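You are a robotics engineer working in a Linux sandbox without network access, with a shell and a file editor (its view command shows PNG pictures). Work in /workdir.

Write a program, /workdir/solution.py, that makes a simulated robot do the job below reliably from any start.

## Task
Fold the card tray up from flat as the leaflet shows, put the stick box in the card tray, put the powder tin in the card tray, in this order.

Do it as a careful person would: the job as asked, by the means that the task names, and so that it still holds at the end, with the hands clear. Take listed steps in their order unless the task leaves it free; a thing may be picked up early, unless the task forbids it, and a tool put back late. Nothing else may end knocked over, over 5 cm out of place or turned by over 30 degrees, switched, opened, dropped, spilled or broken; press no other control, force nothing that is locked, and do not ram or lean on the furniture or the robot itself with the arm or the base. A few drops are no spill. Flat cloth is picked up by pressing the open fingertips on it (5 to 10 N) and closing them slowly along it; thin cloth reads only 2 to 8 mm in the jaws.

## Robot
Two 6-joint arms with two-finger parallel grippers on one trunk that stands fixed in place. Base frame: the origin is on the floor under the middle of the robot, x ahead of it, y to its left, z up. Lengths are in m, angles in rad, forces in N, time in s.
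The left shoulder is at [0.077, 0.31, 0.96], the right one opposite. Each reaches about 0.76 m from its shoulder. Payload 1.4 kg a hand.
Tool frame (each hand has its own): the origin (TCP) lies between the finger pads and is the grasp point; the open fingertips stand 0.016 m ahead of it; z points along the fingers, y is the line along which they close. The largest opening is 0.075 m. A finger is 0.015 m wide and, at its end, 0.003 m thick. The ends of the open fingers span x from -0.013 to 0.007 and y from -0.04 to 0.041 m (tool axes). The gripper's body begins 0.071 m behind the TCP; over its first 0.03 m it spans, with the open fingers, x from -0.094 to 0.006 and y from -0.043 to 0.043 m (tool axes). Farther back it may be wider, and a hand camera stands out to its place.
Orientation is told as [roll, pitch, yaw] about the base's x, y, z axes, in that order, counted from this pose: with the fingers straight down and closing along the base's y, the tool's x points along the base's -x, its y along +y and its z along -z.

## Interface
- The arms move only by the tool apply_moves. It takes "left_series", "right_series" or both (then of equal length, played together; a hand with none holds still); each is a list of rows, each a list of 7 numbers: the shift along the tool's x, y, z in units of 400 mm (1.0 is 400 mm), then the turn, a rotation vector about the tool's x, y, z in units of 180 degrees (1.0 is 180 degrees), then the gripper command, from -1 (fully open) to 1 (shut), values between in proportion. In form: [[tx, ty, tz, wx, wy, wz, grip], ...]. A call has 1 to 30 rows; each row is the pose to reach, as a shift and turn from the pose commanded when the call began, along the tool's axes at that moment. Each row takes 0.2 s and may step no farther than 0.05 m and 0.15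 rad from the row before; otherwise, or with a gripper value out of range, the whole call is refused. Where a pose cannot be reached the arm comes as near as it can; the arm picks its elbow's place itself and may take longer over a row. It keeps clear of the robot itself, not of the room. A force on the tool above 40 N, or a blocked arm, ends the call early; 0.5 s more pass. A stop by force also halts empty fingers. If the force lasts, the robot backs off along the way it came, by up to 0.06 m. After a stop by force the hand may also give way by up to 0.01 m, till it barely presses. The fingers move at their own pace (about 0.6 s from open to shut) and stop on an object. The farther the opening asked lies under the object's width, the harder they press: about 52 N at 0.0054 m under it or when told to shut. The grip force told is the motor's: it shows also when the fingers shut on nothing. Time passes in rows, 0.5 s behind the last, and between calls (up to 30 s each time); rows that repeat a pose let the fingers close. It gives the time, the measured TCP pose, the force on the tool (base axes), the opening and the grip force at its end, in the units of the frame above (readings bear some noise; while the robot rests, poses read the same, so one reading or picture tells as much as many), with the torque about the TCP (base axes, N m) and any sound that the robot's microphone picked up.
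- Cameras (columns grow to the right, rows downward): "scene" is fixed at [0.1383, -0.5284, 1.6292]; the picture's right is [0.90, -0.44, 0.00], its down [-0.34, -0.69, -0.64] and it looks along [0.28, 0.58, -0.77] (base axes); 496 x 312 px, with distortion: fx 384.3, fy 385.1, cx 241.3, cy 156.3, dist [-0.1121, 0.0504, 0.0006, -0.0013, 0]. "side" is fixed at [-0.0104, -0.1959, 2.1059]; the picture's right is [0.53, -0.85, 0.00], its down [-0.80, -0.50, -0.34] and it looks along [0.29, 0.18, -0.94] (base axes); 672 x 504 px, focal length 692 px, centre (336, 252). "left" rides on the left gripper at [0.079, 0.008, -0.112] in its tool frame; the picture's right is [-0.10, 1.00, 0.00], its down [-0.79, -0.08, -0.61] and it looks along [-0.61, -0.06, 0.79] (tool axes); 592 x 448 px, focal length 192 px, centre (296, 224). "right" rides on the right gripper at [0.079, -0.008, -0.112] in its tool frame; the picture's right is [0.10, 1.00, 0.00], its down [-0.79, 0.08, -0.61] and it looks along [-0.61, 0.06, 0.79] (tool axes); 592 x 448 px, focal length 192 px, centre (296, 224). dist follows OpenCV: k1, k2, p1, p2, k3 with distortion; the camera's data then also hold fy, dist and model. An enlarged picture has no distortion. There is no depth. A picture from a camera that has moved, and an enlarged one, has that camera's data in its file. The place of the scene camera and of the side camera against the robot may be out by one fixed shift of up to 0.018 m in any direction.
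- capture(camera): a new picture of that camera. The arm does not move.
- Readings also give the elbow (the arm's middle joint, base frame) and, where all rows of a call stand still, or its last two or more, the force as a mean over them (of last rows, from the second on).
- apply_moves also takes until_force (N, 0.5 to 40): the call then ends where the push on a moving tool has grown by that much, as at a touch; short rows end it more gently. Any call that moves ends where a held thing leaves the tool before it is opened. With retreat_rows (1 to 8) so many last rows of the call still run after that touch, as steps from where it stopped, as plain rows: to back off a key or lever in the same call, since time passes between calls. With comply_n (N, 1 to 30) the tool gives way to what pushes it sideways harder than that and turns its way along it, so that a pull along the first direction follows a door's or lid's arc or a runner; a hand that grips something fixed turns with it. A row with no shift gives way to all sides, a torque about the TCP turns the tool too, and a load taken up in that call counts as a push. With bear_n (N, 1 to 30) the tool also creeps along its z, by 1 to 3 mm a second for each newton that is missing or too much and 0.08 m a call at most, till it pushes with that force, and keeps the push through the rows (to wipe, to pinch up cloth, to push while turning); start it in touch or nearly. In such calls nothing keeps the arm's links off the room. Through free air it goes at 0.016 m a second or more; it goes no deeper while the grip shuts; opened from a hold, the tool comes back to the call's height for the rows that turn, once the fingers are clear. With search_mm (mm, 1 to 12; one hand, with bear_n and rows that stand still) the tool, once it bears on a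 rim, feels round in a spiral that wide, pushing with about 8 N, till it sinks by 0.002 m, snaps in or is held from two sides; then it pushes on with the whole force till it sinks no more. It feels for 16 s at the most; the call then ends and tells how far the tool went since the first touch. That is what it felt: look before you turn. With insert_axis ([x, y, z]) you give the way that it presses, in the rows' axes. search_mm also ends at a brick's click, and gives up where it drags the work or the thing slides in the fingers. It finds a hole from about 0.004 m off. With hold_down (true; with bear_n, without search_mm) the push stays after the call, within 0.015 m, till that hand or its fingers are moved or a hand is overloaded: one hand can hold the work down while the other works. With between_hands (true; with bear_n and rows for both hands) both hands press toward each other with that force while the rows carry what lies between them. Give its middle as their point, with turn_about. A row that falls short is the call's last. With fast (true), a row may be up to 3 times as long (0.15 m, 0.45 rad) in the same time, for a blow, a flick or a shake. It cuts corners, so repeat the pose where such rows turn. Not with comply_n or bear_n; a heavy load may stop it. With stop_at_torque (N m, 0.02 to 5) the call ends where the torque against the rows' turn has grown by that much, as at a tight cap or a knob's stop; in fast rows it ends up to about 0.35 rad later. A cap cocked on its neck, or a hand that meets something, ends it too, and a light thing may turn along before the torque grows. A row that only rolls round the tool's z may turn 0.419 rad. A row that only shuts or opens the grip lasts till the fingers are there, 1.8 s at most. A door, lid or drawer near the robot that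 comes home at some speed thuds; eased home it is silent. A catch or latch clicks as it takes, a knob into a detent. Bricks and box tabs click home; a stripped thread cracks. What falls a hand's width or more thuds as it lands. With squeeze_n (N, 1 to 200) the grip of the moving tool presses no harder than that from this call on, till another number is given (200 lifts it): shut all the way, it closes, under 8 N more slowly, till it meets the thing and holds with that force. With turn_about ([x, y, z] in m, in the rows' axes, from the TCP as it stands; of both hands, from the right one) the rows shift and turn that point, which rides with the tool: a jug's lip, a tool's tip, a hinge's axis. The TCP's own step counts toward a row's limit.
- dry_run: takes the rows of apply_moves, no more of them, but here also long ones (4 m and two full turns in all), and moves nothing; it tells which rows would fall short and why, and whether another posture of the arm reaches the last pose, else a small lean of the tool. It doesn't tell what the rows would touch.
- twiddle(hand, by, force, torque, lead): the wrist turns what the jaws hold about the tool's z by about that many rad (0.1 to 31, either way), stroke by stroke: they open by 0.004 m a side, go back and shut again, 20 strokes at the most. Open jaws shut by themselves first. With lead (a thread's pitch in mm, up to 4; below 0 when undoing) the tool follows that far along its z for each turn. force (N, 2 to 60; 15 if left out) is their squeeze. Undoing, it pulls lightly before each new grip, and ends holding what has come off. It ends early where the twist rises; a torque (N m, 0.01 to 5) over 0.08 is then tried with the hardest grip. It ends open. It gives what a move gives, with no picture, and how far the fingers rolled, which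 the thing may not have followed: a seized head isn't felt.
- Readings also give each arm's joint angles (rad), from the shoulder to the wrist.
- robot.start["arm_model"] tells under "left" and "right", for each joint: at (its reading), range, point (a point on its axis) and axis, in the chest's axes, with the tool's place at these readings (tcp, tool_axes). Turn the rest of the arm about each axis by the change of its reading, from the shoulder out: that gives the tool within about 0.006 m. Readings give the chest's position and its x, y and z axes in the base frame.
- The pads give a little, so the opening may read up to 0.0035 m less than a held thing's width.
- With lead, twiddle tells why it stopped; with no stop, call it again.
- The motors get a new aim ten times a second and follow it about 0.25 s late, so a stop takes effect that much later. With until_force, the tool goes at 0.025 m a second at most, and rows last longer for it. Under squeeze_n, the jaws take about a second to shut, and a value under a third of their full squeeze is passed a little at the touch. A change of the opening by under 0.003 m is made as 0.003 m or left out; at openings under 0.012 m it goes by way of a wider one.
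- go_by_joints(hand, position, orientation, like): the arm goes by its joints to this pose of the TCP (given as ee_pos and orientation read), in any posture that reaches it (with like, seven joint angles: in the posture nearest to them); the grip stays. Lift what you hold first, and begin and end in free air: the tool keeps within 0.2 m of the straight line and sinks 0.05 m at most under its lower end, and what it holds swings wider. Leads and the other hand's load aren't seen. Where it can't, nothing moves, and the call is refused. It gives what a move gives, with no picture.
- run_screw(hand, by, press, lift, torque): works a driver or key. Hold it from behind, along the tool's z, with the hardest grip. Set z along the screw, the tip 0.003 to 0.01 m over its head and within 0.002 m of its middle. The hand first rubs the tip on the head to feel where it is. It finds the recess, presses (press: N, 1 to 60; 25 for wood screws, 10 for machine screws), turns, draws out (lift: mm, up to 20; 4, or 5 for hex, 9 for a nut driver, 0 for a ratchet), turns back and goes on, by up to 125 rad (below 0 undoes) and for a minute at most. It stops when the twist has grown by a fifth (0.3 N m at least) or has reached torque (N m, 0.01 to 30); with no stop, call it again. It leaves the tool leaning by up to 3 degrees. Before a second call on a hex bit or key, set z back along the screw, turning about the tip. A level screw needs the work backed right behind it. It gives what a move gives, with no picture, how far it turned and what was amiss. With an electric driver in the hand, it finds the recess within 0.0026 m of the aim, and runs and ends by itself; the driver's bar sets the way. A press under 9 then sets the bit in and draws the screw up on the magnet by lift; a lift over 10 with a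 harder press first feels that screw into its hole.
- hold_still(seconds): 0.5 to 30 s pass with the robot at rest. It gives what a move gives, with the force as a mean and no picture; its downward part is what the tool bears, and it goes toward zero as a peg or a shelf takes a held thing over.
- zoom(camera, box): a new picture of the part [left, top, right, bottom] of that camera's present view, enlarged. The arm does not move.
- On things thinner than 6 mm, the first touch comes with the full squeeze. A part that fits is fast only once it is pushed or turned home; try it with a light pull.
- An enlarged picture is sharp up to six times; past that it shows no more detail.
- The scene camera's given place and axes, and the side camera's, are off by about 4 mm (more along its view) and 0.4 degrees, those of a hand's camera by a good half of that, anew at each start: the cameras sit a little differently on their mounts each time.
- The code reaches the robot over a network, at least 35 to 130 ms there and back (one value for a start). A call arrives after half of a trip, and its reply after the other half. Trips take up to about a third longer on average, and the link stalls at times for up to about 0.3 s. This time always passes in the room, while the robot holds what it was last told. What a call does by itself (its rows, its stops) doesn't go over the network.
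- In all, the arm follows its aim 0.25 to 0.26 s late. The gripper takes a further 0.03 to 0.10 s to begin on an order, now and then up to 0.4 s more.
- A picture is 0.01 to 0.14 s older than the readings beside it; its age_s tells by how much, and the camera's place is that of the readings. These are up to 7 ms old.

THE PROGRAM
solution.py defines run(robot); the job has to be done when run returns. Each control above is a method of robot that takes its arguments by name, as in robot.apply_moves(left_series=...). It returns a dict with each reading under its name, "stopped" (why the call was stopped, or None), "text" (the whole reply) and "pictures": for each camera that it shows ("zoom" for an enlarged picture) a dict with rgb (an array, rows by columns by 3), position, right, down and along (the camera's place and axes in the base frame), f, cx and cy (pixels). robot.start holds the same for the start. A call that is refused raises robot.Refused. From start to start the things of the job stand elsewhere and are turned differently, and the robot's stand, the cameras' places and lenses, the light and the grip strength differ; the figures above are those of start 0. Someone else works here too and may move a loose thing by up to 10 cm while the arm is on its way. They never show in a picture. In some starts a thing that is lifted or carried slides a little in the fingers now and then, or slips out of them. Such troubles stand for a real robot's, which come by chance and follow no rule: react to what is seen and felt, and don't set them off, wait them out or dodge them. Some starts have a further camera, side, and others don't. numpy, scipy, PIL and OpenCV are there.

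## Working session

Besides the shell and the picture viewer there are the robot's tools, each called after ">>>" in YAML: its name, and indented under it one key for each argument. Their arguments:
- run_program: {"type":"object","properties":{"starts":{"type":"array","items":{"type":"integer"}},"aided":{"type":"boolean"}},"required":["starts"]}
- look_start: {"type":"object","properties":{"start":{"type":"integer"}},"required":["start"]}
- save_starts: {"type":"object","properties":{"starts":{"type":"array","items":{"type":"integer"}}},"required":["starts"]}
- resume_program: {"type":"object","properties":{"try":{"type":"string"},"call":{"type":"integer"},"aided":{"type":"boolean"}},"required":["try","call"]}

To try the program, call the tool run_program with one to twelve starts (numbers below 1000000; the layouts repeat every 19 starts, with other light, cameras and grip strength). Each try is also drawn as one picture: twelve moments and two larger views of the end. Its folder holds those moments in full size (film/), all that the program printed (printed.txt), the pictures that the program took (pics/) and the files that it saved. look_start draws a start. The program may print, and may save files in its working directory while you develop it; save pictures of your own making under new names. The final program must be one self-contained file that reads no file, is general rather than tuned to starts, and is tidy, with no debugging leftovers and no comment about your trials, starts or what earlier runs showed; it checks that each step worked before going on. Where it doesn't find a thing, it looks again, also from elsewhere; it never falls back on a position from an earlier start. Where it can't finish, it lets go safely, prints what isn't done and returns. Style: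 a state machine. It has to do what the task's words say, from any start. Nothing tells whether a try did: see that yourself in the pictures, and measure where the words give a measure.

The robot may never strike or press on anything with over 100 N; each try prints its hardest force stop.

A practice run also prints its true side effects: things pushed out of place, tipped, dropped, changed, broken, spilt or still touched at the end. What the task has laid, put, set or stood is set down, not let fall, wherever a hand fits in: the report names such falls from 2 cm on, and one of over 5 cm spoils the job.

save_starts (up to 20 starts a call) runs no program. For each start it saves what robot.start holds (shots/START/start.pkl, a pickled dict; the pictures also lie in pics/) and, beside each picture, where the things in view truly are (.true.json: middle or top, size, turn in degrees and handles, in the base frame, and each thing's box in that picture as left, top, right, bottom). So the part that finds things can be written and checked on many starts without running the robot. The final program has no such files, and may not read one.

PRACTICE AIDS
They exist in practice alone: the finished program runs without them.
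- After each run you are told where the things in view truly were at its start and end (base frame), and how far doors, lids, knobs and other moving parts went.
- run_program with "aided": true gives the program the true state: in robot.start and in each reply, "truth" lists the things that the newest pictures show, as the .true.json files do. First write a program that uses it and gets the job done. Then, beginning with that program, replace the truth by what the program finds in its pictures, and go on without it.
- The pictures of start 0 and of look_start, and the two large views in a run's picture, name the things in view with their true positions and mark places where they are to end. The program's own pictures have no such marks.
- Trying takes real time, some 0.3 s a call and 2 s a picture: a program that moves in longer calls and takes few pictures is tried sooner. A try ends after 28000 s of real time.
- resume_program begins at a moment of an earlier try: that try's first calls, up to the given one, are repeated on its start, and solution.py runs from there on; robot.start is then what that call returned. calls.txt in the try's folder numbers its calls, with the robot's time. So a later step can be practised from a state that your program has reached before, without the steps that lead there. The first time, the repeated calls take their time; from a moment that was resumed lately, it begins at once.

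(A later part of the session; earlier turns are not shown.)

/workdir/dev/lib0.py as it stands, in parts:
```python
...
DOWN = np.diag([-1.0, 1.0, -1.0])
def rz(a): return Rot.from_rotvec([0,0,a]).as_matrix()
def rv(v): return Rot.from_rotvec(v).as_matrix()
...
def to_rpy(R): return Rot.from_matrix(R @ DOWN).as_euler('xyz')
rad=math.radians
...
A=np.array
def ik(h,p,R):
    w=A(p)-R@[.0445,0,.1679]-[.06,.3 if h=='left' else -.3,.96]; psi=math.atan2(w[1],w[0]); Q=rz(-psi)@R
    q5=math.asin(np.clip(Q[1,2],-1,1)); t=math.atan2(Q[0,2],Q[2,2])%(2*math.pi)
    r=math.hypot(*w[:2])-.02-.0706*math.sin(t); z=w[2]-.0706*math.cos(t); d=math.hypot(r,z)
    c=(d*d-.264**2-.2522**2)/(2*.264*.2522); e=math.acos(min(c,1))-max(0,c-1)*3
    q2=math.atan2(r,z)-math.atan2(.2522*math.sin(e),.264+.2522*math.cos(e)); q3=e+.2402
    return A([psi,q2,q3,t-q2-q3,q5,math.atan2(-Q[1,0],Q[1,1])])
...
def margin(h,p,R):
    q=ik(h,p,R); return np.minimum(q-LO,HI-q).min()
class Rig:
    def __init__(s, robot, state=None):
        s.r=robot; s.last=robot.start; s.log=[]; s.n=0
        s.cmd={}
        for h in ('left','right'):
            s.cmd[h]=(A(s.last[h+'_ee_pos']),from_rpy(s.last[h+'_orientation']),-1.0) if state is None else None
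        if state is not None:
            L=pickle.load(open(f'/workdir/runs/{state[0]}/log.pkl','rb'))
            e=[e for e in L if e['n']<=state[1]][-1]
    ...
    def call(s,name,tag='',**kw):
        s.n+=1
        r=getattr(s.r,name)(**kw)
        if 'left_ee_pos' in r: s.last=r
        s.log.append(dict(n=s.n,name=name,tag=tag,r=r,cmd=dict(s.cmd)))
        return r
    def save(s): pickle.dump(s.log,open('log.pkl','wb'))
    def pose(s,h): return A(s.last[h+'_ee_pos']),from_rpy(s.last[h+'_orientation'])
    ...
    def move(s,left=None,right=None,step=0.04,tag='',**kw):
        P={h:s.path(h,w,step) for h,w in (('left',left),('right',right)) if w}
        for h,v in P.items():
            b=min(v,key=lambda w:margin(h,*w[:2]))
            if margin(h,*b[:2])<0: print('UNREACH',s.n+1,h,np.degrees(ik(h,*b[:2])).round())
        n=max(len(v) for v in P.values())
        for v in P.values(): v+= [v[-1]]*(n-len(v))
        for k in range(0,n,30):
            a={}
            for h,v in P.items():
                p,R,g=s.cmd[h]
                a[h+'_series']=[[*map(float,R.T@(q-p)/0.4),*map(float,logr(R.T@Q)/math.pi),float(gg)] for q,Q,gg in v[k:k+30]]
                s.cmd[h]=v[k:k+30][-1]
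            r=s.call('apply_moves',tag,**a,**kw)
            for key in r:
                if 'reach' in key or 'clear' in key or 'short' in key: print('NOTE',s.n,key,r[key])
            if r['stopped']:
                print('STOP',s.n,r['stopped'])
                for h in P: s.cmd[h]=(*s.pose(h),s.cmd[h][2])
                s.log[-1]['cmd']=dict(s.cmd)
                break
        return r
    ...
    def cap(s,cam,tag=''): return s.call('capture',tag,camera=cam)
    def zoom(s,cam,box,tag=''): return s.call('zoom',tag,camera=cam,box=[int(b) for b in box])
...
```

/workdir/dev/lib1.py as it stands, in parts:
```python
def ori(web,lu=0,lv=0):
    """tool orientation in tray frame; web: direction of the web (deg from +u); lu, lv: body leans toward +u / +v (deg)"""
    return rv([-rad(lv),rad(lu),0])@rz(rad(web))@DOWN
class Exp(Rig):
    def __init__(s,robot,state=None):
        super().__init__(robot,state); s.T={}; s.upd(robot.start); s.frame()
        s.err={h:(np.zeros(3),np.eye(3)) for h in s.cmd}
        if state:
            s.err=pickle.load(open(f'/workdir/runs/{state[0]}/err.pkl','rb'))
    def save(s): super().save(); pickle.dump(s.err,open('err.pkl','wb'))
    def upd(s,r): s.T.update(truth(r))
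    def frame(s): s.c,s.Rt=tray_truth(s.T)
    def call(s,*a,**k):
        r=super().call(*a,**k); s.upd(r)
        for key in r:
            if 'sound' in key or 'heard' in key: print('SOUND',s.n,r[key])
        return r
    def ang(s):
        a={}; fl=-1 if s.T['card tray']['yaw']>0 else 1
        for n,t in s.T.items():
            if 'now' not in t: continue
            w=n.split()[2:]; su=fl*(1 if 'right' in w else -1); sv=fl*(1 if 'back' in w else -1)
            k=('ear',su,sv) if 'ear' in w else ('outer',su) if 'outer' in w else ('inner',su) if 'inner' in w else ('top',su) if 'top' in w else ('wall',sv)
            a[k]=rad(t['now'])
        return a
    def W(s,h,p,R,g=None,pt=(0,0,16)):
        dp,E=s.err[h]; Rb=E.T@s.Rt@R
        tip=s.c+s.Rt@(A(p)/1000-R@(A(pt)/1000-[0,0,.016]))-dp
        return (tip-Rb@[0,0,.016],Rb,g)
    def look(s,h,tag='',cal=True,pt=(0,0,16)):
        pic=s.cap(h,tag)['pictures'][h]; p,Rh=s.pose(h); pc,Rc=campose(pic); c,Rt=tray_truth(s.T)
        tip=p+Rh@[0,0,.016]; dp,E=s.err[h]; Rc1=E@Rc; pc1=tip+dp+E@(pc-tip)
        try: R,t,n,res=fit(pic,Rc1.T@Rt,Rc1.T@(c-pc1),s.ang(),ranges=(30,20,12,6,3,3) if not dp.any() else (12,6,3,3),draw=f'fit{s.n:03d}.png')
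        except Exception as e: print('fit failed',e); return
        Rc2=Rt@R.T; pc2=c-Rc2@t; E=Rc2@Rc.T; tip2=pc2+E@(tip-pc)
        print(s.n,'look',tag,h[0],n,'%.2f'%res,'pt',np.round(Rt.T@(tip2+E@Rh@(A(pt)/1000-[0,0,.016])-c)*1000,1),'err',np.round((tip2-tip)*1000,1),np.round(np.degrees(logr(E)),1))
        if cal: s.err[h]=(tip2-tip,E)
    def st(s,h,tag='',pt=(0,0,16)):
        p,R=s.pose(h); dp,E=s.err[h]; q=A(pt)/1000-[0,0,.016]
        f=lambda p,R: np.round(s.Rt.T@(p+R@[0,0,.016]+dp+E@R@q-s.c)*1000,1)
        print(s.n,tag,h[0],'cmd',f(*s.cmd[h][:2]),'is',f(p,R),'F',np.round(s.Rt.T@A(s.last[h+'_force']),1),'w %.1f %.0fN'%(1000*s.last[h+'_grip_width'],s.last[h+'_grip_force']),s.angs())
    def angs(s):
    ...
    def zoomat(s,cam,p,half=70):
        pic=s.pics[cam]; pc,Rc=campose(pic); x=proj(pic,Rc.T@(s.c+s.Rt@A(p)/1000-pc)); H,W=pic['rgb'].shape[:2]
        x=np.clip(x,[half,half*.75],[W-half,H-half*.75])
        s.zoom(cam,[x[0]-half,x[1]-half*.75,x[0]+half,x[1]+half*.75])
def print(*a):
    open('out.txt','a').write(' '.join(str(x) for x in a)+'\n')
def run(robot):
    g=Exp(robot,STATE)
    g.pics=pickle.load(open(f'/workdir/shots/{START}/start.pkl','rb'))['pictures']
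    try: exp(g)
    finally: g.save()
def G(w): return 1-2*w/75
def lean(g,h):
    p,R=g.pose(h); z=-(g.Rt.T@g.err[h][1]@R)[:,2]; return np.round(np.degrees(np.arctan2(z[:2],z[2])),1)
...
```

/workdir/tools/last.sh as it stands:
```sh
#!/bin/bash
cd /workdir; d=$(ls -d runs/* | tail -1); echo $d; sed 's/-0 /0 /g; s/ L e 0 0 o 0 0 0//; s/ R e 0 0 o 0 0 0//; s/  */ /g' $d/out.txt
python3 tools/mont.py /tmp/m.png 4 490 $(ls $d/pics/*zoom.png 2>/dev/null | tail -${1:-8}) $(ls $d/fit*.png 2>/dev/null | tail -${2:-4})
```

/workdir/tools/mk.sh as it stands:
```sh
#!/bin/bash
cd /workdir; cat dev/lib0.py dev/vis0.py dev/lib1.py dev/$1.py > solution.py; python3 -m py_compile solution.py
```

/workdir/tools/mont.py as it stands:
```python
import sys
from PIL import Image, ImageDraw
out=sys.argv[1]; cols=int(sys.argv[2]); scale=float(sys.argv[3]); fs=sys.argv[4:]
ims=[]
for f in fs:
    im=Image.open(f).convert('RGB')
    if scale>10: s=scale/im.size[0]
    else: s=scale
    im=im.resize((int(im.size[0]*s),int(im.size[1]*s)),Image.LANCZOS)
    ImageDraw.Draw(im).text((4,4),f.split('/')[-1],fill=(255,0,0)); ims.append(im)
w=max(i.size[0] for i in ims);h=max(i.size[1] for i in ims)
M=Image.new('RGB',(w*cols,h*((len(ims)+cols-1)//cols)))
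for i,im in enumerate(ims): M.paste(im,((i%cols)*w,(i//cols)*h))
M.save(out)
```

```bash
cd /workdir && cat >> dev/lib1.py <<'E'
def tip(g,h,pt=(0,0,16)):
    p,R=g.pose(h); dp,E=g.err[h]; q=A(pt)/1000-[0,0,.016]
    return g.Rt.T@(p+R@[0,0,.016]+dp+E@R@q-g.c)*1000
def mv(g,h,*ways,**kw): return g.move(**{h:[g.W(h,*w) for w in ways]},**kw)
def park(g,h):
    p,R,_=g.cmd[h]; g.move(**{h:[((p[0],p[1],max(p[2],.88)),R,None),((.25,.40 if h==L else -.40,.92),DOWN,-1)]})
E
cat > dev/e5.py <<'E'
STATE=None; START=16
def hold(g,h,u,v,O):
    mv(g,h,((u,v,100),O,-1)); mv(g,h,((u,v,18),O,-1),step=.02); g.look(h)
    mv(g,h,((u,v,-22),O,-1),step=.002); g.st(h,'hold')
def hook(g,h,e,o,web,r,ln=18,angs=(5,15,30,45),pre=22):
    o=A([*o,0.]); e=A([*e,0.]); Z=A([0,0,1.]); O=ori(web,o[0]*ln,o[1]*ln); po=(0,37.5*np.sign(O[:,1]@o),16)
    mv(g,h,(e+o*10+Z*100,O,-1,po)); mv(g,h,(e+o*10+Z*12,O,-1,po),step=.02); g.look(h,pt=po)
    mv(g,h,(e+o*7-Z*14,O,-1,po),step=.002); g.st(h,'down',po)
    mv(g,h,(e-o*pre-Z*14,O,-1,po),step=.004); g.st(h,('push',lean(g,h)),po)
    for a in angs:
        a=rad(a); mv(g,h,(e-o*(pre+r*(1-math.cos(a)))+Z*(r*math.sin(a)+6),O,-1,po),step=.003); g.st(h,lean(g,h),po)
    return O,po
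def exp(g):
    park(g,R); mv(g,L,((-130,0,150),ori(0),-1)); g.look(L); park(g,L)
    hold(g,R,20,45,ori(90))
    O,po=hook(g,L,(-40,-125),(0,-1),0,58.7)
    for v in (-70,-55,-40,-25): mv(g,L,((-40,v,47),O,-1,po),step=.005); g.st(L,lean(g,L),po)
    mv(g,L,((-40,-110,50),O,-1,po)); park(g,L); park(g,R); g.cap('side'); g.frame()
    hold(g,R,-30,-20,ori(100))
    O,po=hook(g,L,(-80,125),(0,1),0,58.7)
    mv(g,L,((-80,110,50),O,-1,po)); park(g,L); g.cap('side'); g.frame()
    O,po=hook(g,L,(-230,0),(-1,0),90,80,angs=(5,10,20,30,40),pre=18)
E
tools/mk.sh e5
```

```text
(no output)
```

>>> run_program:
  starts: [16]
  aided: true

```text
start 16: the program ran to its end; ended at 82 s after 51 calls; force stops 0; side effects: card tray is still touched; picture: runs/019_start16/film.png
truly, at the start (base frame, m): card tray middle [0.376, 0.059, 0.743], turned -70.0 degrees; stick box middle [0.294, 0.352, 0.753], turned 146.0 degrees; card tray inside top [0.379, 0.06, 0.745], turned -70.0 degrees; powder tin middle [0.504, -0.207, 0.764], turned -92.0 degrees; card tray left outer wall middle [0.329, 0.189, 0.743], turned to 0.0 degrees (shut 90.0, open 0.0); card tray left wall top middle [0.319, 0.219, 0.743], turned to 0.0 degrees (shut 90.0, open 0.0); card tray left inner wall middle [0.308, 0.249, 0.743], turned to 0.0 degrees (shut 90.0, open 0.0); card tray left back ear middle [0.419, 0.217, 0.743], turned to 0.0 degrees (shut 90.0, open 0.0); card tray left front ear middle [0.242, 0.154, 0.743], turned to 0.0 degrees (shut 90.0, open 0.0); card tray back wall middle [0.466, 0.091, 0.743], turned to 0.0 degrees (shut 90.0, open 0.0); card tray front wall middle [0.285, 0.027, 0.743], turned to 0.0 degrees (shut 90.0, open 0.0); leaflet middle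 [0.62, 0.127, 0.874], turned -80.0 degrees; card tray right outer wall middle [0.422, -0.071, 0.743], turned to 0.0 degrees (shut 90.0, open 0.0); card tray right back ear middle [0.51, -0.036, 0.743], turned to 0.0 degrees (shut 90.0, open 0.0); card tray right front ear middle [0.332, -0.1, 0.743], turned to 0.0 degrees (shut 90.0, open 0.0); card tray right wall top middle [0.433, -0.101, 0.743], turned to 0.0 degrees (shut 90.0, open 0.0)
truly, at the end (base frame, m): card tray middle [0.375, 0.059, 0.743], turned -70.0 degrees; stick box middle [0.294, 0.352, 0.753], turned 146.0 degrees; card tray inside top [0.379, 0.06, 0.745], turned -70.0 degrees; powder tin middle [0.504, -0.207, 0.764], turned -92.0 degrees; card tray left front ear middle [0.241, 0.153, 0.743], turned to 0.0 degrees (shut 90.0, open 0.0); card tray back wall middle [0.465, 0.091, 0.743], turned to 0.0 degrees (shut 90.0, open 0.0); card tray right outer wall middle [0.422, -0.071, 0.743], turned to 0.0 degrees (shut 90.0, open 0.0); card tray front wall middle [0.285, 0.026, 0.743], turned to -0.0 degrees (shut 90.0, open 0.0); card tray right back ear middle [0.51, -0.036, 0.743], turned to 0.0 degrees (shut 90.0, open 0.0); card tray left outer wall middle [0.328, 0.188, 0.743], turned to 0.0 degrees (shut 90.0, open 0.0); card tray right wall top middle [0.433, -0.101, 0.743], turned to -0.0 degrees (shut 90.0, open 0.0); card tray left wall top middle [0.317, 0.218, 0.743], turned to -0.0 degrees (shut 90.0, open 0.0); card tray right front ear middle [0.333, -0.1, 0.743], turned to 0.0 degrees (shut 90.0, open 0.0); card tray left inner wall middle [0.306, 0.248, 0.743], turned to -0.0 degrees (shut 90.0, open 0.0); card tray right inner wall middle [0.444, -0.131, 0.743], turned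 to -0.0 degrees (shut 90.0, open 0.0); card tray left back ear middle [0.418, 0.217, 0.743], turned to 0.0 degrees (shut 90.0, open 0.0)
truly, parts that move: card tray left outer wall turns from 90 (shut) to 0 (open) degrees: 0 at the start, 0 to 0 on the way, 0 at the end; card tray left wall top turns from 90 (shut) to 0 (open) degrees: 0 at the start, 0 to 0 on the way, -0 at the end; card tray left inner wall turns from 90 (shut) to 0 (open) degrees: 0 at the start, 0 to 0 on the way, -0 at the end; card tray left back ear turns from 90 (shut) to 0 (open) degrees: 0 at the start, 0 to 0 on the way, 0 at the end; card tray left front ear turns from 90 (shut) to 0 (open) degrees: 0 at the start, 0 to 0 on the way, 0 at the end; card tray back wall turns from 90 (shut) to 0 (open) degrees: 0 at the start, 0 to 0 on the way, 0 at the end; card tray front wall turns from 90 (shut) to 0 (open) degrees: 0 at the start, 0 to 0 on the way, -0 at the end; card tray right outer wall turns from 90 (shut) to 0 (open) degrees: 0 at the start, 0 to 0 on the way, 0 at the end
```

```bash
cd /workdir && tools/last.sh 2 2 | sed 's/array//g'
```

```text
runs/019_start16
3 look l 178 0.12 pt [-128.5 -1.8 154.5] err [-1.9 -3.2 1.8] [-0.8 -1.2 0.2]
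UNREACH 5 right [ 42. 97. -29. 113. 0. -23.]
NOTE 5 right hand out of reach, approached as far as the arm can row 13 (row 13: joint 4 at its end (1 is at the shoulder); short by 0.038 m and 0.035 rad)
UNREACH 6 right [ 42. 96. -24. 108. 0. -23.]
7 look r 105 0.14 pt [53.4 21.9 32.4] err [ 1.1 -6.9 1.8] [ 1.4 1. -0.5]
UNREACH 8 right [ 44. 102. -13. 91. -2. -23.]
8 hold r cmd [ 20. 45. -22.] is [51.7 19.9 5.8] F [ 3.5 -7. 7. ] w 74.9 0N | W 0 0 | [0 0 0] 0.0 t0
NOTE 9 left hand out of reach, approached as far as the arm can row 9 (row 9: the arm would meet the other arm; short by 0.033 m and 0.122 rad)
11 look l 89 0.10 pt [ -87.5 -120.2 27.9] err [-2.3 -4.2 0.5] [-1.1 -0.8 0.1]
12 down l cmd [ -40. -132. -14.] is [ -87.1 -119.3 4.7] F [-0.1 -1.7 4.4] w 74.9 0N | W 0 0 | [0 0 0] 0.0 t0
13 ('push', ([ 0.2, -10.8])) l cmd [ -40. -103. -14.] is [ -91.2 -108.4 4.1] F [-1.7 -6.4 6.7] w 74.9 0N | W 0 0 | [0 0 0] -0.2 t0
14 [ 2. -13.4] l cmd [ -40. -102.8 11.1] is [-101.1 -95.4 15.6] F [-0.3 -0.8 -3.1] w 74.9 0N | W 0 0 | [0 0 0] -0.3 t0
15 [ 2. -13.5] l cmd [ -40. -101. 21.2] is [-100.8 -93. 25.7] F [ 2.7 0.5 -4. ] w 74.9 0N | W 0 0 | [0 0 0] -0.3 t0
16 [ 2. -13.5] l cmd [-40. -95.1 35.3] is [-102.9 -86.6 39.3] F [-0.1 -0.5 -2.2] w 74.9 0N | W 0 0 | [0 0 0] -0.3 t0
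17 [ 2. -13.7] l cmd [-40. -85.8 47.5] is [-105.5 -76.6 50.8] F [ 0.2 -0.2 -1.7] w 74.9 0N | W 0 0 | [0 0 0] -0.3 t0
18 [ 2.2 -13.8] l cmd [-40. -70. 47.] is [-111.3 -61.7 52.9] F [ 0.6 -1.3 -1.6] w 74.9 0N | W 0 0 | [0 0 0] -0.3 t0
19 [ 2. -14.2] l cmd [-40. -55. 47.] is [-114.9 -46.7 55.4] F [-2.7 -3.3 0.9] w 74.9 0N | W 0 0 | [0 0 0] -0.3 t0
NOTE 20 left hand out of reach, approached as far as the arm can row 2 (row 2: the arm would meet the other arm; short by 0.006 m and 0.0 rad)
20 [ 1.8 -14.4] l cmd [-40. -40. 47.] is [-115. -42.6 56.5] F [-2. -2.7 1.1] w 74.9 0N | W 0 0 | [0 0 0] -0.3 t0
NOTE 21 left hand out of reach, approached as far as the arm can row 1 (row 1: the arm would meet the other arm; short by 0.005 m and 0.0 rad)
21 [ 1.8 -14.4] l cmd [-40. -25. 47.] is [-115. -42.6 56.5] F [-3.3 -2.3 0.9] w 74.9 0N | W 0 0 | [0 0 0] -0.3 t0
NOTE 23 left hand out of reach, approached as far as the arm can row 2 (row 2: the arm would meet the other arm; short by 0.019 m and 0.0 rad)
UNREACH 24 right [ 44. 102. -45. 123. -2. -23.]
NOTE 24 right hand out of reach, approached as far as the arm can row 4 (row 4: joint 4 at its end (1 is at the shoulder); short by 0.025 m and 0.0 rad)
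UNREACH 26 right [ 52. 79. 5. 96. -2. -22.]
NOTE 26 right hand out of reach, approached as far as the arm can row 1 (row 1: joint 4 at its end (1 is at the shoulder); short by 0.035 m and 0.035 rad)
UNREACH 27 right [ 52. 78. 10. 92. -2. -22.]
28 look r 98 0.10 pt [44.1 22.8 27.8] err [ 0.5 -7.7 1.1] [ 1.3 1.1 -0.7]
29 hold r cmd [-30. -20. -22.] is [43.9 23. 5.6] F [ 1.9 -5. 7.3] w 74.9 0N | W 0 0 | [0 0 0] 0.0 t0
UNREACH 30 left [-19. 60. 43. 92. -10. -53.]
NOTE 30 left hand out of reach, approached as far as the arm can row 1 (row 1: the arm would meet the other arm; short by 0.031 m and 0.122 rad)
UNREACH 31 left [-19. 60. 47. 88. -10. -53.]
32 look l 98 0.16 pt [-117.7 -1.3 55.1] err [-2.6 -5.2 1.1] [-1. -0.9 -0.2]
33 down l cmd [-80. 132. -14.] is [-121.7 10.9 31. ] F [-1.6 -2.5 1.8] w 74.9 0N | W 0 0 | [0 0 0] 0.0 t0
34 ('push', ([ 2.2, -17.2])) l cmd [-80. 103. -14.] is [-117.3 -0.4 26.4] F [-0.8 3.2 8.2] w 74.6 0N | W 0 0 | [0 0 0] 0.0 t0
35 [ 1.9 -15.7] l cmd [-80. 102.8 11.1] is [-114.5 -22. 31. ] F [ 2. 1.4 -1.9] w 74.9 0N | W 0 0 | [0 0 0] 0.3 t0
36 [ 1.9 -15.6] l cmd [-80. 101. 21.2] is [-113.5 -29. 38.5] F [ 3. 2.6 -2.1] w 74.9 0N | W 0 0 | [0 0 0] 0.3 t0
37 [ 2.1 -15.4] l cmd [-80. 95.1 35.3] is [-112.5 -42.4 46.7] F [ 2. 2.5 -2.1] w 74.9 0N | W 0 0 | [0 0 0] 0.3 t0
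38 [ 2. -15.4] l cmd [-80. 85.8 47.5] is [-109.1 -57.4 50.6] F [ 0.3 1.6 -2.3] w 74.9 0N | W 0 0 | [0 0 0] 0.3 t0
NOTE 40 left hand out of reach, approached as far as the arm can row 2 (row 2: the arm would meet the other arm; short by 0.028 m and 0.0 rad)
NOTE 42 left hand out of reach, approached as far as the arm can row 1 (row 1: the arm would meet the other arm; short by 0.039 m and 0.105 rad)
44 look l 86 0.09 pt [-115.4 -13.8 27.2] err [-2.7 -5.1 0.4] [-0.8 -1.2 -0.2]
45 down l cmd [-237. -0. -14.] is [-115.3 -11.6 20.7] F [-2. -5.8 22.3] w 74.9 0N | W 0 0 | [0 0 0] -0.2 t0
46 ('push', ([ 2.9, -16.9])) l cmd [-212. -0. -14.] is [-112.7 -15.8 23.5] F [-2.9 -0.8 31.3] w 74.4 0N | W 0 0 | [0 0 0] -0.2 t0
47 [ 3.4 -19.8] l cmd [-211.7 0. 13. ] is [-111.8 -17.5 29.2] F [ 1.3 5.4 10.5] w 74.4 0N | W 0 0 | [0 0 0] -0.2 t0
48 [ 3.4 -20.4] l cmd [-210.8 0. 19.9] is [-111.8 -20.7 30.3] F [0.3 5.2 6. ] w 74.6 0N | W 0 0 | [0 0 0] -0.2 t0
49 [ 2.2 -18.1] l cmd [-207.2 -0. 33.4] is [-107. -40.5 28.1] F [ 2.7 3.2 -0.1] w 74.9 0N | W 0 0 | [ 0 -1 0] 0.3 t0
50 [ 2. -15.9] l cmd [-201.3 -0. 46. ] is [-106.1 -60.9 29.5] F [ 3.2 3. -0.5] w 74.9 0N | W 0 0 | [ 0 -1 0] 0.3 t0
51 [ 2.6 -15.7] l cmd [-193.3 0. 57.4] is [-106.4 -74.4 33.7] F [ 1.8 1.7 -4. ] w 74.9 0N | W 0 0 | [ 0 -1 0] 0.3 t0
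```

```bash
cd /workdir && python3 - <<'E'
s=open('dev/lib0.py').read()
s=s.replace("print('NOTE',s.n,key,r[key])","print('NOTE',s.n,key[:5],r[key]); raise Abort()")
s=s.replace("class Rig:","class Abort(Exception): pass\nclass Rig:")
open('dev/lib0.py','w').write(s)
s=open('dev/lib1.py').read()
s=s.replace("    finally: g.save()","    except Abort: pass\n    finally: g.save()")
s=s.replace("            s.err=pickle.load(open(f'/workdir/runs/{state[0]}/err.pkl','rb'))","            e=[e for e in pickle.load(open(f'/workdir/runs/{state[0]}/log.pkl','rb')) if e['n']<=state[1]][-1]; s.err=e['err']; s.c,s.Rt=e['frame']; s.T=e['T']")
s=s.replace("s.T={}; s.upd(robot.start); s.frame()","s.T={}; s.upd(robot.start)\n        if not state: s.frame()")
s=s.replace("r=super().call(*a,**k); s.upd(r)","r=super().call(*a,**k); s.upd(r); s.log[-1].update(err=dict(s.err),frame=(s.c,s.Rt),T=dict(s.T))")
s=s.replace("        pic=s.cap(h,tag)['pictures'][h];","        if hasattr(s.r,'fake'): s.n+=1; return\n        pic=s.cap(h,tag)['pictures'][h];")
s=s.replace("""        print(s.n,'look',tag""","""        if tag or n<40: print(s.n,'look',tag""")
s=s.replace("f=lambda p,R: np.round(s.Rt.T@(p+R@[0,0,.016]+dp+E@R@q-s.c)*1000,1)","f=lambda p,R: np.round(s.Rt.T@(p+R@[0,0,.016]+dp+E@R@q-s.c)*1000).astype(int)").replace("np.round(s.Rt.T@A(s.last[h+'_force']),1)","np.round(s.Rt.T@A(s.last[h+'_force'])).astype(int)")
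s=s.replace("' '.join(str(x) for x in a)+'\\n'","' '.join(str(x) for x in a).replace('array','')+'\\n'")
open('dev/lib1.py','w').write(s)
E
cat > tools/fake.py <<'E'
"""offline check of solution.py (experiment form): reach, arm-arm, trunk and table clearance"""
import os,sys,json,glob
os.makedirs('/tmp/fake',exist_ok=True); os.chdir('/tmp/fake'); open('out.txt','w')
bp=print
exec(open('/workdir/solution.py').read())
def balls(h,p,Rm,g):
    w=(1-g)*.01875; B=[]
    for s in (1,-1):
        for x,z,r in [(-5,10,6),(-10,-8,11),(-8,-30,11),(-28,-30,11),(-5,-60,13),(-30,-60,13),(-55,-62,13),(-84,-70,12)]: B.append((x/1e3,s*(w+r*.7e-3),z/1e3,r/1e3))
        for x in (-22,-67): B.append((x/1e3,s*.032,-.092,.018))
    B+=[(-.0445,0,-.115,.033),(-.0445,0,-.15,.035),(-.0445,0,-.18,.04),(.088,0,-.122,.028),(.04,0,-.135,.012)]
    B=A(B); B[:,:3]=B[:,:3]@Rm.T+p
    q=ik(h,p,Rm); e=A([math.cos(q[0]),math.sin(q[0]),0]); Z=A([0,0,1.]); d=lambda a:e*math.sin(a)+Z*math.cos(a)
    a=A([.06,.3 if h=='left' else -.3,.96])+.02*e; b=a+.264*d(q[1]); c=b+.2522*d(q[1]+q[2]-.24); t=q[1]+q[2]+q[3]
    return np.vstack([B,[[*(b+(c-b)*k),.04] for k in np.linspace(0,1,7)],[[*(c+.0706*d(t)+.04*d(t-math.pi/2)),.04]]])
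class Fake:
    fake=1
    def __init__(s):
        s.start=pickle.load(open(f'/workdir/shots/{START}/start.pkl','rb')); s.n=0
        s.start['truth']=[t for f in glob.glob(f'/workdir/shots/{START}/pics/*.true.json') for t in json.load(open(f))['things']]
        if STATE:
            Lg=[e for e in pickle.load(open(f'/workdir/runs/{STATE[0]}/log.pkl','rb')) if e['n']<=STATE[1]]
            s.start=[e['r'] for e in Lg if 'left_ee_pos' in e['r']][-1]
    def apply_moves(s,**k):
        n=len(k.get('left_series') or k['right_series']); worst=[9,9,9]
        for i in range(n):
            P={}
            for h in s.p:
                p,Rm,g=s.p[h]
                if h+'_series' in k: r=A(k[h+'_series'][i]); p,Rm,g=p+Rm@r[:3]*.4,Rm@rv(r[3:6]*math.pi),r[6]
                P[h]=(p,Rm,g)
            a,b=[balls(h,*P[h]) for h in P]; ab=np.vstack([a,b])
            worst=np.minimum(worst,[(np.linalg.norm(a[:,None,:3]-b[:,:3],axis=2)-a[:,3:]-b[:,3]).min(),(np.hypot(np.maximum(ab[:,0]-.15,0),np.maximum(abs(ab[:,2]-.845)-.045,0))-ab[:,3]).min(),min(margin(h,*P[h][:2]) for h in P)])
        s.p=P
        if worst[0]<.025 or worst[1]<.02 or worst[2]<.06: bp('call',G_.n,'arm %.0f trunk %.0f joint %.0f'%(worst[0]*1e3,worst[1]*1e3,worst[2]*57.3),[np.degrees(ik(h,*P[h][:2])).round() for h in P if margin(h,*P[h][:2])<.06])
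        r=dict(s.start,stopped=None,truth=[])
        for h in P: r[h+'_ee_pos']=P[h][0]; r[h+'_orientation']=to_rpy(P[h][1]); r[h+'_grip_width']=(1-P[h][2])*.0375
        return r
    def __getattr__(s,n): return lambda **k: dict(stopped=None)
f=Fake(); G_=Exp(f,STATE); f.p=dict(G_.cmd); G_.pics=pickle.load(open(f'/workdir/shots/{START}/start.pkl','rb'))['pictures']
G_.frame=lambda:None
exp(G_); bp('calls',G_.n)
E
cat > tools/mk.sh <<'E'
#!/bin/bash
cd /workdir; cat dev/lib0.py dev/vis0.py dev/lib1.py dev/prim.py dev/$1.py > solution.py; python3 tools/fake.py
E
cat > dev/prim.py <<'E'
Z=A([0,0,1.])
def nat(g,h,p,ln):
    d=g.Rt.T@(g.c+g.Rt@A(p)/1000-[.06,.3 if h==L else -.3,0]); a=math.atan2(d[1],d[0])
    return ori(math.degrees(a),-ln*math.cos(a),-ln*math.sin(a))
def both(g,ws,**kw): return g.move(**{h:[g.W(h,*w) for w in v] for h,v in ws.items()},**kw)
def drag(g,c,yaw):
    P={L:A([-135,-30,0.]),R:A([135,-30,0.])}; O={h:nat(g,h,P[h],10) for h in P}
    both(g,{h:[(P[h]+Z*120,O[h],1),(P[h]+Z*50,O[h],1)] for h in P}); g.look(L,'c'); g.look(R,'c')
    both(g,{h:[(P[h]+Z*8,O[h],1)] for h in P},step=.02)
    both(g,{h:[(P[h]-Z*14,O[h],1)] for h in P},step=.002)
    Rn=rz(rad(yaw-90)); cn=A([*c,g.c[2]]); Q={h:g.Rt.T@(cn+Rn@P[h]/1000-g.c)*1000 for h in P}; C=dict(Q)
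    for k in range(2):
        both(g,{h:[(C[h]-Z*14,O[h],1)] for h in P},step=.006)
        for h in P: C[h]=C[h]+(Q[h]-tip(g,h))*[1,1,0]
    T={h:tip(g,h)*[1,1,0] for h in P}
    both(g,{h:[(T[h]-Z*14,O[h],1),(T[h]+Z*10,O[h],1),(T[h]+Z*90,O[h],1)] for h in P},step=.02); g.cap('side'); g.c,g.Rt=cn,Rn; g.st(L); g.frame()
def hold(g,h,u,v,O,gr=1,deep=26):
    mv(g,h,((u,v,90),O,gr)); mv(g,h,((u,v,18),O,gr),step=.02); g.look(h)
    mv(g,h,((u,v,-deep),O,gr),step=.002); g.st(h,'hold')
def hook(g,h,e,o,web,r,ln=8,angs=(15,30,45,60),pre=22):
    o=A([*o,0.]); e=A([*e,0.]); O=ori(web,o[0]*ln,o[1]*ln); po=(0,37.5*np.sign(O[:,1]@o),16)
    mv(g,h,(e+o*10+Z*90,O,-1,po)); mv(g,h,(e+o*10+Z*12,O,-1,po),step=.02); g.look(h,pt=po)
    mv(g,h,(e+o*6-Z*14,O,-1,po),step=.002); g.st(h,'down',po)
    O=ori(web,o[0]*(ln+4),o[1]*(ln+4))
    mv(g,h,(e-o*(pre+5)-Z*14,O,-1,po),step=.004); g.st(h,('push',lean(g,h)),po)
    for a in angs:
        mv(g,h,*[(e-o*r+(r-pre)*(o*math.cos(b)+Z*math.sin(b))+Z*6,O,-1,po) for b in (rad(a-15),rad(a))],step=.003); g.st(h,lean(g,h),po)
    mv(g,h,(e-o*20+Z*62,O,-1,po),(e+o*10+Z*50,O,-1,po),step=.01); g.st(h,'free',po)
    return O,po
def grip_wall(g,h,u,sv,web):
    a0=g.ang()[('wall',sv)]; O=ori(web,0,sv*8); sg=np.sign(O[1,1]*sv)
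    mv(g,h,((u,sv*135,8),O,-1,(0,sg*37.5,16)),step=.01)
    ws=[]
    for k in np.linspace(0,1,12):
        a=a0+(math.pi/2-a0)*k; w=75-62*k
        ws.append(((u,sv*(62+58.7*math.cos(a)),16+40*(math.sin(a)-math.sin(a0))),ori(web,0,sv*8*(1-k)),G(w),(0,sg*w/2,16)))
    mv(g,h,*ws); g.st(h,'up')
    mv(g,h,((u,sv*66,22),ori(web),1),squeeze_n=20); g.st(h,'grip')
def overfold(g,h,u,sv,web,t=20):
    z=tip(g,h)[2]; pt=(0,0,16+z)
    mv(g,h,((u,sv*66,-14),ori(web,0,0),1,pt),((u,sv*66,-14),ori(web,0,-sv*29),1,pt)); g.st(h,lean(g,h))
    g.call('hold_still',seconds=t)
    mv(g,h,((u,sv*66,-20),ori(web,0,0),1,pt)); g.st(h,lean(g,h))
E
cat > dev/e6.py <<'E'
STATE=None; START=16
def exp(g):
    drag(g,(.355,.03),5)
    hold(g,R,-30,-52,ori(160,10,-15))
    hook(g,L,(-70,125),(0,1),0,58.7)
    grip_wall(g,L,-70,1,0)
    mv(g,R,((-30,-52,90),ori(160,10,-15),1),((170,-60,100),ori(140),-1))
    overfold(g,L,-70,1,0)
    hook(g,R,(-20,-125),(0,-1),180,58.7)
    grip_wall(g,R,-20,-1,180)
    mv(g,L,((-70,70,30),ori(0),G(60)),((-70,75,90),ori(0),-1),squeeze_n=200,step=.01); park(g,L); g.st(L)
    overfold(g,R,-20,-1,180)
    g.zoomat('side',(0,0,30),160)
    mv(g,R,((-20,-70,30),ori(180),G(60)),((-20,-75,90),ori(180),-1),squeeze_n=200,step=.01); park(g,R); g.st(R)
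E
tools/mk.sh e6
```

```text
call 10 arm -12 trunk 62 joint 50 []
call 11 arm -15 trunk 62 joint 52 []
call 13 arm -17 trunk 62 joint 52 []
call 14 arm -24 trunk 69 joint 11 []
call 21 arm 22 trunk 69 joint 23 []
call 22 arm 14 trunk 69 joint 23 []
call 23 arm 17 trunk 69 joint 11 []
call 27 arm -9 trunk 69 joint 38 []
call 31 arm 5 trunk 35 joint 35 []
call 32 arm 19 trunk 29 joint 39 []
call 37 arm 22 trunk 57 joint 44 []
call 38 arm 15 trunk 60 joint 44 []
call 39 arm 6 trunk 66 joint 44 []
call 40 arm 8 trunk 23 joint 42 []
call 42 arm -31 trunk 43 joint 31 []
call 43 arm -6 trunk 82 joint 38 []
call 44 arm -2 trunk 82 joint 28 []
call 45 arm -4 trunk 82 joint 22 []
call 46 arm 182 trunk 75 joint -14 [array([ 51.,  89.,  12., 100.,  20.,  48.])]
calls 51
```

```bash
cd /workdir && sed -i 's/mv(g,h,((u,sv\*66,-20),ori(web,0,0),1,pt))/mv(g,h,((u,sv*66,-20),ori(web,0,sv*10),1,pt))/' dev/prim.py && cat > dev/e6.py <<'E'
STATE=None; START=16
def exp(g):
    drag(g,(.355,.03),5)
    mv(g,L,((-200,60,100),ori(30),-1))
    hold(g,R,-40,-55,ori(160,10,-18))
    hook(g,L,(-70,125),(0,1),0,58.7)
    grip_wall(g,L,-70,1,0)
    mv(g,R,((-30,-75,30),ori(160,10,-18),1),((100,-75,40),ori(160,10,-18),1),((170,-60,100),ori(140),-1))
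    overfold(g,L,-70,1,0)
    hook(g,R,(-20,-125),(0,-1),180,58.7)
    grip_wall(g,R,-20,-1,180)
    mv(g,L,((-70,80,30),ori(0,0,10),G(50)),((-70,95,90),ori(0),-1),((-230,70,100),ori(20),-1),squeeze_n=200,step=.01); g.st(L)
    overfold(g,R,-20,-1,180)
    g.zoomat('side',(0,0,30),160)
    mv(g,R,((-20,-70,30),ori(180),G(60)),((-20,-75,90),ori(180),-1),squeeze_n=200,step=.01); park(g,R); g.st(R)
E
tools/mk.sh e6
```

```text
call 23 arm 24 trunk 59 joint 23 []
call 32 arm 13 trunk 35 joint 29 []
call 40 arm 17 trunk 66 joint 29 []
call 41 arm 19 trunk 23 joint 29 []
call 43 arm -17 trunk 43 joint 29 []
call 44 arm 4 trunk 82 joint 29 []
call 45 arm 7 trunk 82 joint 23 []
call 46 arm -1 trunk 75 joint -14 [array([ 51.,  89.,  12., 100.,  20.,  48.])]
call 48 arm -1 trunk 60 joint 9 []
calls 51
```

```bash
cd /workdir && cat > dev/e6.py <<'E'
STATE=None; START=16
def exp(g):
    drag(g,(.355,.03),5)
    mv(g,L,((-200,60,100),ori(30),-1))
    hold(g,R,-40,-55,ori(160,10,-18))
    hook(g,L,(-70,125),(0,1),0,58.7)
    if g.ang()[('wall',1)]<.2: return
    grip_wall(g,L,-70,1,0)
    mv(g,R,((-30,-75,30),ori(160,10,-18),1),((100,-75,40),ori(160,10,-18),1),((170,-90,100),ori(170),-1))
    overfold(g,L,-70,1,0)
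    hook(g,R,(-30,-125),(0,-1),180,58.7)
    if g.ang()[('wall',-1)]<.2: return
    grip_wall(g,R,50,-1,180)
    mv(g,L,((-70,80,30),ori(0,0,10),G(50)),((-70,95,90),ori(0),-1),((-260,70,100),ori(20),-1),squeeze_n=200,step=.01); g.st(L)
    overfold(g,R,50,-1,180)
    g.zoomat('side',(0,0,30),160)
    mv(g,R,((50,-70,30),ori(180),G(60)),((50,-75,90),ori(180),-1),squeeze_n=200,step=.01); park(g,R); g.st(R)
E
sed -i 's/<.2: return/<.2 and not hasattr(g.r,"fake"): return/' dev/e6.py; tools/mk.sh e6
```

```text
call 23 arm 24 trunk 59 joint 23 []
call 32 arm 11 trunk 34 joint 29 []
call 33 arm 23 trunk 28 joint 29 []
call 39 arm 19 trunk 59 joint 29 []
call 40 arm 12 trunk 65 joint 29 []
call 41 arm 11 trunk 23 joint 29 []
call 43 arm 20 trunk 50 joint 29 []
calls 52
```

>>> run_program:
  starts: [16]
  aided: true

```text
start 16: the program ran to its end; ended at 136 s after 46 calls; force stops 0; side effects: none; picture: runs/020_start16/film.png
truly, at the start (base frame, m): card tray middle [0.376, 0.059, 0.743], turned -70.0 degrees; stick box middle [0.294, 0.352, 0.753], turned 146.0 degrees; card tray inside top [0.379, 0.06, 0.745], turned -70.0 degrees; powder tin middle [0.504, -0.207, 0.764], turned -92.0 degrees; card tray left outer wall middle [0.329, 0.189, 0.743], turned to 0.0 degrees (shut 90.0, open 0.0); card tray left wall top middle [0.319, 0.219, 0.743], turned to 0.0 degrees (shut 90.0, open 0.0); card tray left inner wall middle [0.308, 0.249, 0.743], turned to 0.0 degrees (shut 90.0, open 0.0); card tray left back ear middle [0.419, 0.217, 0.743], turned to 0.0 degrees (shut 90.0, open 0.0); card tray left front ear middle [0.242, 0.154, 0.743], turned to 0.0 degrees (shut 90.0, open 0.0); card tray back wall middle [0.466, 0.091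, 0.743], turned to 0.0 degrees (shut 90.0, open 0.0); card tray front wall middle [0.285, 0.027, 0.743], turned to 0.0 degrees (shut 90.0, open 0.0); leaflet middle [0.62, 0.127, 0.874], turned -80.0 degrees; card tray right outer wall middle [0.422, -0.071, 0.743], turned to 0.0 degrees (shut 90.0, open 0.0); card tray right back ear middle [0.51, -0.036, 0.743], turned to 0.0 degrees (shut 90.0, open 0.0); card tray right front ear middle [0.332, -0.1, 0.743], turned to 0.0 degrees (shut 90.0, open 0.0); card tray right wall top middle [0.433, -0.101, 0.743], turned to 0.0 degrees (shut 90.0, open 0.0)
truly, at the end (base frame, m): card tray middle [0.371, 0.044, 0.743], turned -77.0 degrees; stick box middle [0.294, 0.352, 0.753], turned 146.0 degrees; card tray inside top [0.375, 0.045, 0.745], turned -77.0 degrees; powder tin middle [0.504, -0.207, 0.764], turned -92.0 degrees; card tray left inner wall middle [0.327, 0.241, 0.743], turned to -0.0 degrees (shut 90.0, open 0.0); card tray left wall top middle [0.334, 0.21, 0.743], turned to 0.1 degrees (shut 90.0, open 0.0); card tray left back ear middle [0.434, 0.196, 0.744], turned to -0.0 degrees (shut 90.0, open 0.0); card tray left outer wall middle [0.341, 0.178, 0.743], turned to 0.0 degrees (shut 90.0, open 0.0); card tray left front ear middle [0.25, 0.155, 0.743], turned to 0.1 degrees (shut 90.0, open 0.0); card tray back wall middle [0.464, 0.065, 0.744], turned to 0.9 degrees (shut 90.0, open 0.0); leaflet middle [0.62, 0.127, 0.874], turned -80.0 degrees; card tray front wall middle [0.278, 0.023, 0.743], turned to 0.0 degrees (shut 90.0, open 0.0); card tray right front ear middle [0.308, -0.108, 0.743], turned to 0.1 degrees (shut 90.0, open 0.0); card tray right inner wall middle [0.415, -0.153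, 0.743], turned to -0.0 degrees (shut 90.0, open 0.0); card tray right wall top middle [0.408, -0.122, 0.743], turned to 0.1 degrees (shut 90.0, open 0.0); card tray right outer wall middle [0.401, -0.09, 0.743], turned to 0.0 degrees (shut 90.0, open 0.0)
truly, parts that move: card tray left outer wall turns from 90 (shut) to 0 (open) degrees: 0 at the start, 0 to 0.1 on the way, 0 at the end; card tray left wall top turns from 90 (shut) to 0 (open) degrees: 0 at the start, 0 to 0.2 on the way, 0.1 at the end; card tray left inner wall turns from 90 (shut) to 0 (open) degrees: 0 at the start, 0 to 0 on the way, -0 at the end; card tray left back ear turns from 90 (shut) to 0 (open) degrees: 0 at the start, -0.1 to 0 on the way, -0 at the end; card tray left front ear turns from 90 (shut) to 0 (open) degrees: 0 at the start, 0 to 0.1 on the way, 0.1 at the end; card tray back wall turns from 90 (shut) to 0 (open) degrees: 0 at the start, 0 to 2.6 on the way, 0.9 at the end; card tray front wall turns from 90 (shut) to 0 (open) degrees: 0 at the start, 0 to 1.3 on the way, 0 at the end; card tray right outer wall turns from 90 (shut) to 0 (open) degrees: 0 at the start, 0 to 0.1 on the way, 0 at the end
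```

```bash
cd /workdir && tools/last.sh 2 2
```

```text
runs/020_start16
9 l cmd [-144 -35 90] is [-148 -36 84] F [ 0 0 -2] w 0.0 41N | W 0 0 | [-19 15 0] 10.0 t0
14 hold r cmd [-40 -55 -26] is [-43 -53 8] F [ 5 -6 18] w 0.0 36N | W 0 0 | [0 0 0] -0.3 t0
18 down l cmd [-70 131 -14] is [-70 138 0] F [0 2 4] w 74.9 0N | W 0 0 | [0 1 0] -0.3 t0
19 ('push', ([-0.6, 5.7])) l cmd [-70 98 -14] is [-70 132 0] F [1 8 3] w 74.9 1N | W 0 0 | [0 1 0] -0.3 t0
20 [-0.4 7.8] l cmd [-70 102 15] is [-69 122 7] F [ 1 3 -4] w 74.9 1N | W 1 3 | [0 1 1] 0.0 t1
21 [ 0.7 11.4] l cmd [-70 98 24] is [-72 102 17] F [ 1 3 -2] w 74.9 0N | W 1 1 | [-1 1 0] 0.0 t0
22 [ 0.4 11.4] l cmd [-70 92 32] is [-72 97 26] F [ 3 4 -1] w 74.9 0N | W 1 1 | [-1 1 0] 0.0 t0
23 [ 0.7 11.6] l cmd [-70 85 38] is [-72 89 32] F [ 0 -1 0] w 74.9 0N | W 1 1 | [-1 1 0] 0.0 t0
24 free l cmd [-70 135 50] is [-68 135 54] F [-5 -7 -1] w 74.9 0N | W 1 1 | [-1 1 0] 0.0 t0
26 up l cmd [-70 55 55] is [-72 54 50] F [4 6 0] w 13.0 0N | W 1 1 | [-1 1 0] 0.0 t0
27 grip l cmd [-70 66 22] is [-65 66 29] F [-3 -4 2] w 0.0 31N | W 1 1 | [-1 1 0] 0.0 t0
29 [ 0.7 -27.7] l cmd [-70 52 11] is [-73 50 5] F [-1 1 -1] w 0.0 30N | W 1 1 | [0 0 0] 0.0 t0
31 [-0. 9.2] l cmd [-70 71 8] is [-70 71 11] F [-5 -6 1] w 0.0 31N | W 1 1 | [0 0 0] 0.0 t0
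35 down r cmd [ -30 -131 -14] is [ -34 -133 5] F [ 3 -3 9] w 74.9 0N | W 1 1 | [0 0 0] 0.0 t0
36 ('push', ([-0. , -6.5])) r cmd [-30 -98 -14] is [ -33 -131 4] F [ 1 -10 10] w 74.9 1N | W 1 1 | [0 0 0] 0.0 t0
37 [-0.9 -9.5] r cmd [ -30 -102 15] is [ -25 -114 6] F [-1 0 -3] w 74.9 0N | W 1 1 | [3 7 0] 0.3 t0
38 [ -0.2 -10.3] r cmd [-30 -98 24] is [ -28 -107 14] F [-1 0 -4] w 74.9 0N | W 1 1 | [ 3 11 0] -0.3 t0
39 [ -0. -10.5] r cmd [-30 -92 32] is [ -30 -100 21] F [ 1 -1 -2] w 74.9 0N | W 1 1 | [ 3 11 0] -0.3 t0
40 [ 0.1 -10.7] r cmd [-30 -85 38] is [-30 -92 29] F [ 0 -1 -2] w 74.9 0N | W 1 1 | [ 3 11 0] -0.3 t0
41 free r cmd [ -30 -135 50] is [ -28 -137 45] F [-7 6 -2] w 74.9 0N | W 1 1 | [ 3 11 0] -0.3 t0
43 up r cmd [ 50 -56 55] is [ 50 -56 58] F [ 3 -5 0] w 13.0 0N | W 1 1 | [ 3 11 0] -0.3 t0
44 grip r cmd [ 50 -66 22] is [ 51 -62 28] F [-1 1 1] w 0.0 30N | W 1 1 | [ 3 11 0] -0.3 t0
45 l cmd [-260 70 100] is [-260 69 97] F [2 3 0] w 74.6 0N | W 1 1 | [ 3 11 0] -0.3 t0
UNREACH 46 right [46. 76. 38. 91. 14. 62.]
46 [-0.2 27. ] r cmd [ 50 -52 10] is [ 50 -54 13] F [ 6 -14 1] w 0.0 30N | W 1 1 | [ 3 11 0] -0.3 t0
48 [ 0.4 -12.1] r cmd [ 50 -71 7] is [ 48 -65 8] F [-4 5 0] w 0.0 30N | W 1 1 | [6 5 0] -1.9 t0
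51 r cmd [ 404 -230 162] is [ 406 -236 156] F [0 2 0] w 74.6 0N | W 0 1 | [7 1 0] -2.5 t0
```

```bash
cd /workdir && cat >> dev/lib1.py <<'E'
def zoomtip(g,h,pt,half=45):
    s=1 if h==L else -1; P=A(pt)/1000-[.079,.008*s,-.112]; x=A([[-.1*s,1,0],[-.79,-.08*s,-.61],[-.61,-.06*s,.79]])@P; x=x[:2]/x[2]*192+[296,224]
    g.zoom(h,[x[0]-half,x[1]-half*.75,x[0]+half,x[1]+half*.75])
E
cat > dev/e7.py <<'E'
STATE=('020_start16',20); START=16
def exp(g):
    O=ori(0,0,12); po=(0,37.5,16)
    for k in range(8):
        if k<4: zoomtip(g,L,po); g.zoomat('side',(-70,120,10),45)
        mv(g,L,((-70,100-2*k,17+2*k),O,-1,po)); g.st(L,(lean(g,L),g.T['card tray back wall']['now'],tip(g,L,po).round(1)),po)
E
tools/mk.sh e7
```

```text
calls 36
```

>>> resume_program:
  try: "020_start16"
  call: 20
  aided: true

```text
start 16: the program ran to its end; ended at 49 s after 16 calls; force stops 0; side effects: card tray is still touched; picture: runs/021_start16/film.png
truly, at the start (base frame, m): card tray middle [0.376, 0.059, 0.743], turned -70.0 degrees; stick box middle [0.294, 0.352, 0.753], turned 146.0 degrees; card tray inside top [0.379, 0.06, 0.745], turned -70.0 degrees; powder tin middle [0.504, -0.207, 0.764], turned -92.0 degrees; card tray left outer wall middle [0.329, 0.189, 0.743], turned to 0.0 degrees (shut 90.0, open 0.0); card tray left wall top middle [0.319, 0.219, 0.743], turned to 0.0 degrees (shut 90.0, open 0.0); card tray left inner wall middle [0.308, 0.249, 0.743], turned to 0.0 degrees (shut 90.0, open 0.0); card tray left back ear middle [0.419, 0.217, 0.743], turned to 0.0 degrees (shut 90.0, open 0.0); card tray left front ear middle [0.242, 0.154, 0.743], turned to 0.0 degrees (shut 90.0, open 0.0); card tray back wall middle [0.466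, 0.091, 0.743], turned to 0.0 degrees (shut 90.0, open 0.0); card tray front wall middle [0.285, 0.027, 0.743], turned to 0.0 degrees (shut 90.0, open 0.0); leaflet middle [0.62, 0.127, 0.874], turned -80.0 degrees; card tray right outer wall middle [0.422, -0.071, 0.743], turned to 0.0 degrees (shut 90.0, open 0.0); card tray right back ear middle [0.51, -0.036, 0.743], turned to 0.0 degrees (shut 90.0, open 0.0); card tray right front ear middle [0.332, -0.1, 0.743], turned to 0.0 degrees (shut 90.0, open 0.0); card tray right wall top middle [0.433, -0.101, 0.743], turned to 0.0 degrees (shut 90.0, open 0.0)
truly, at the end (base frame, m): card tray middle [0.369, 0.051, 0.743], turned -75.0 degrees; stick box middle [0.294, 0.352, 0.753], turned 146.0 degrees; card tray inside top [0.373, 0.052, 0.745], turned -75.0 degrees; powder tin middle [0.504, -0.207, 0.764], turned -92.0 degrees; card tray front wall middle [0.277, 0.026, 0.744], turned to 1.3 degrees (shut 90.0, open 0.0); card tray left back ear middle [0.426, 0.205, 0.744], turned to -0.1 degrees (shut 90.0, open 0.0); card tray back wall middle [0.462, 0.075, 0.744], turned to 0.9 degrees (shut 90.0, open 0.0); card tray left front ear middle [0.243, 0.157, 0.744], turned to 0.0 degrees (shut 90.0, open 0.0); card tray left outer wall middle [0.334, 0.184, 0.743], turned to 0.1 degrees (shut 90.0, open 0.0); card tray left wall top middle [0.325, 0.215, 0.743], turned to 0.1 degrees (shut 90.0, open 0.0); card tray right front ear middle [0.313, -0.104, 0.744], turned to 0.0 degrees (shut 90.0, open 0.0); card tray left inner wall middle [0.317, 0.246, 0.744], turned to -0.0 degrees (shut 90.0, open 0.0); leaflet middle [0.62, 0.127, 0.874], turned -80.0 degrees; card tray right outer wall middle [0.404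, -0.082, 0.743], turned to 0.1 degrees (shut 90.0, open 0.0); card tray right wall top middle [0.413, -0.113, 0.743], turned to 0.1 degrees (shut 90.0, open 0.0); card tray right back ear middle [0.495, -0.055, 0.744], turned to -0.1 degrees (shut 90.0, open 0.0)
truly, parts that move: card tray left outer wall turns from 90 (shut) to 0 (open) degrees: 0 at the start, 0 to 0.1 on the way, 0.1 at the end; card tray left wall top turns from 90 (shut) to 0 (open) degrees: 0 at the start, 0 to 0.2 on the way, 0.1 at the end; card tray left inner wall turns from 90 (shut) to 0 (open) degrees: 0 at the start, 0 to 0 on the way, -0 at the end; card tray left back ear turns from 90 (shut) to 0 (open) degrees: 0 at the start, -0.1 to 0 on the way, -0.1 at the end; card tray left front ear turns from 90 (shut) to 0 (open) degrees: 0 at the start, 0 to 0 on the way, 0 at the end; card tray back wall turns from 90 (shut) to 0 (open) degrees: 0 at the start, 0 to 2.6 on the way, 0.9 at the end; card tray front wall turns from 90 (shut) to 0 (open) degrees: 0 at the start, 0 to 1.3 on the way, 1.3 at the end; card tray right outer wall turns from 90 (shut) to 0 (open) degrees: 0 at the start, 0 to 0.1 on the way, 0.1 at the end
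```

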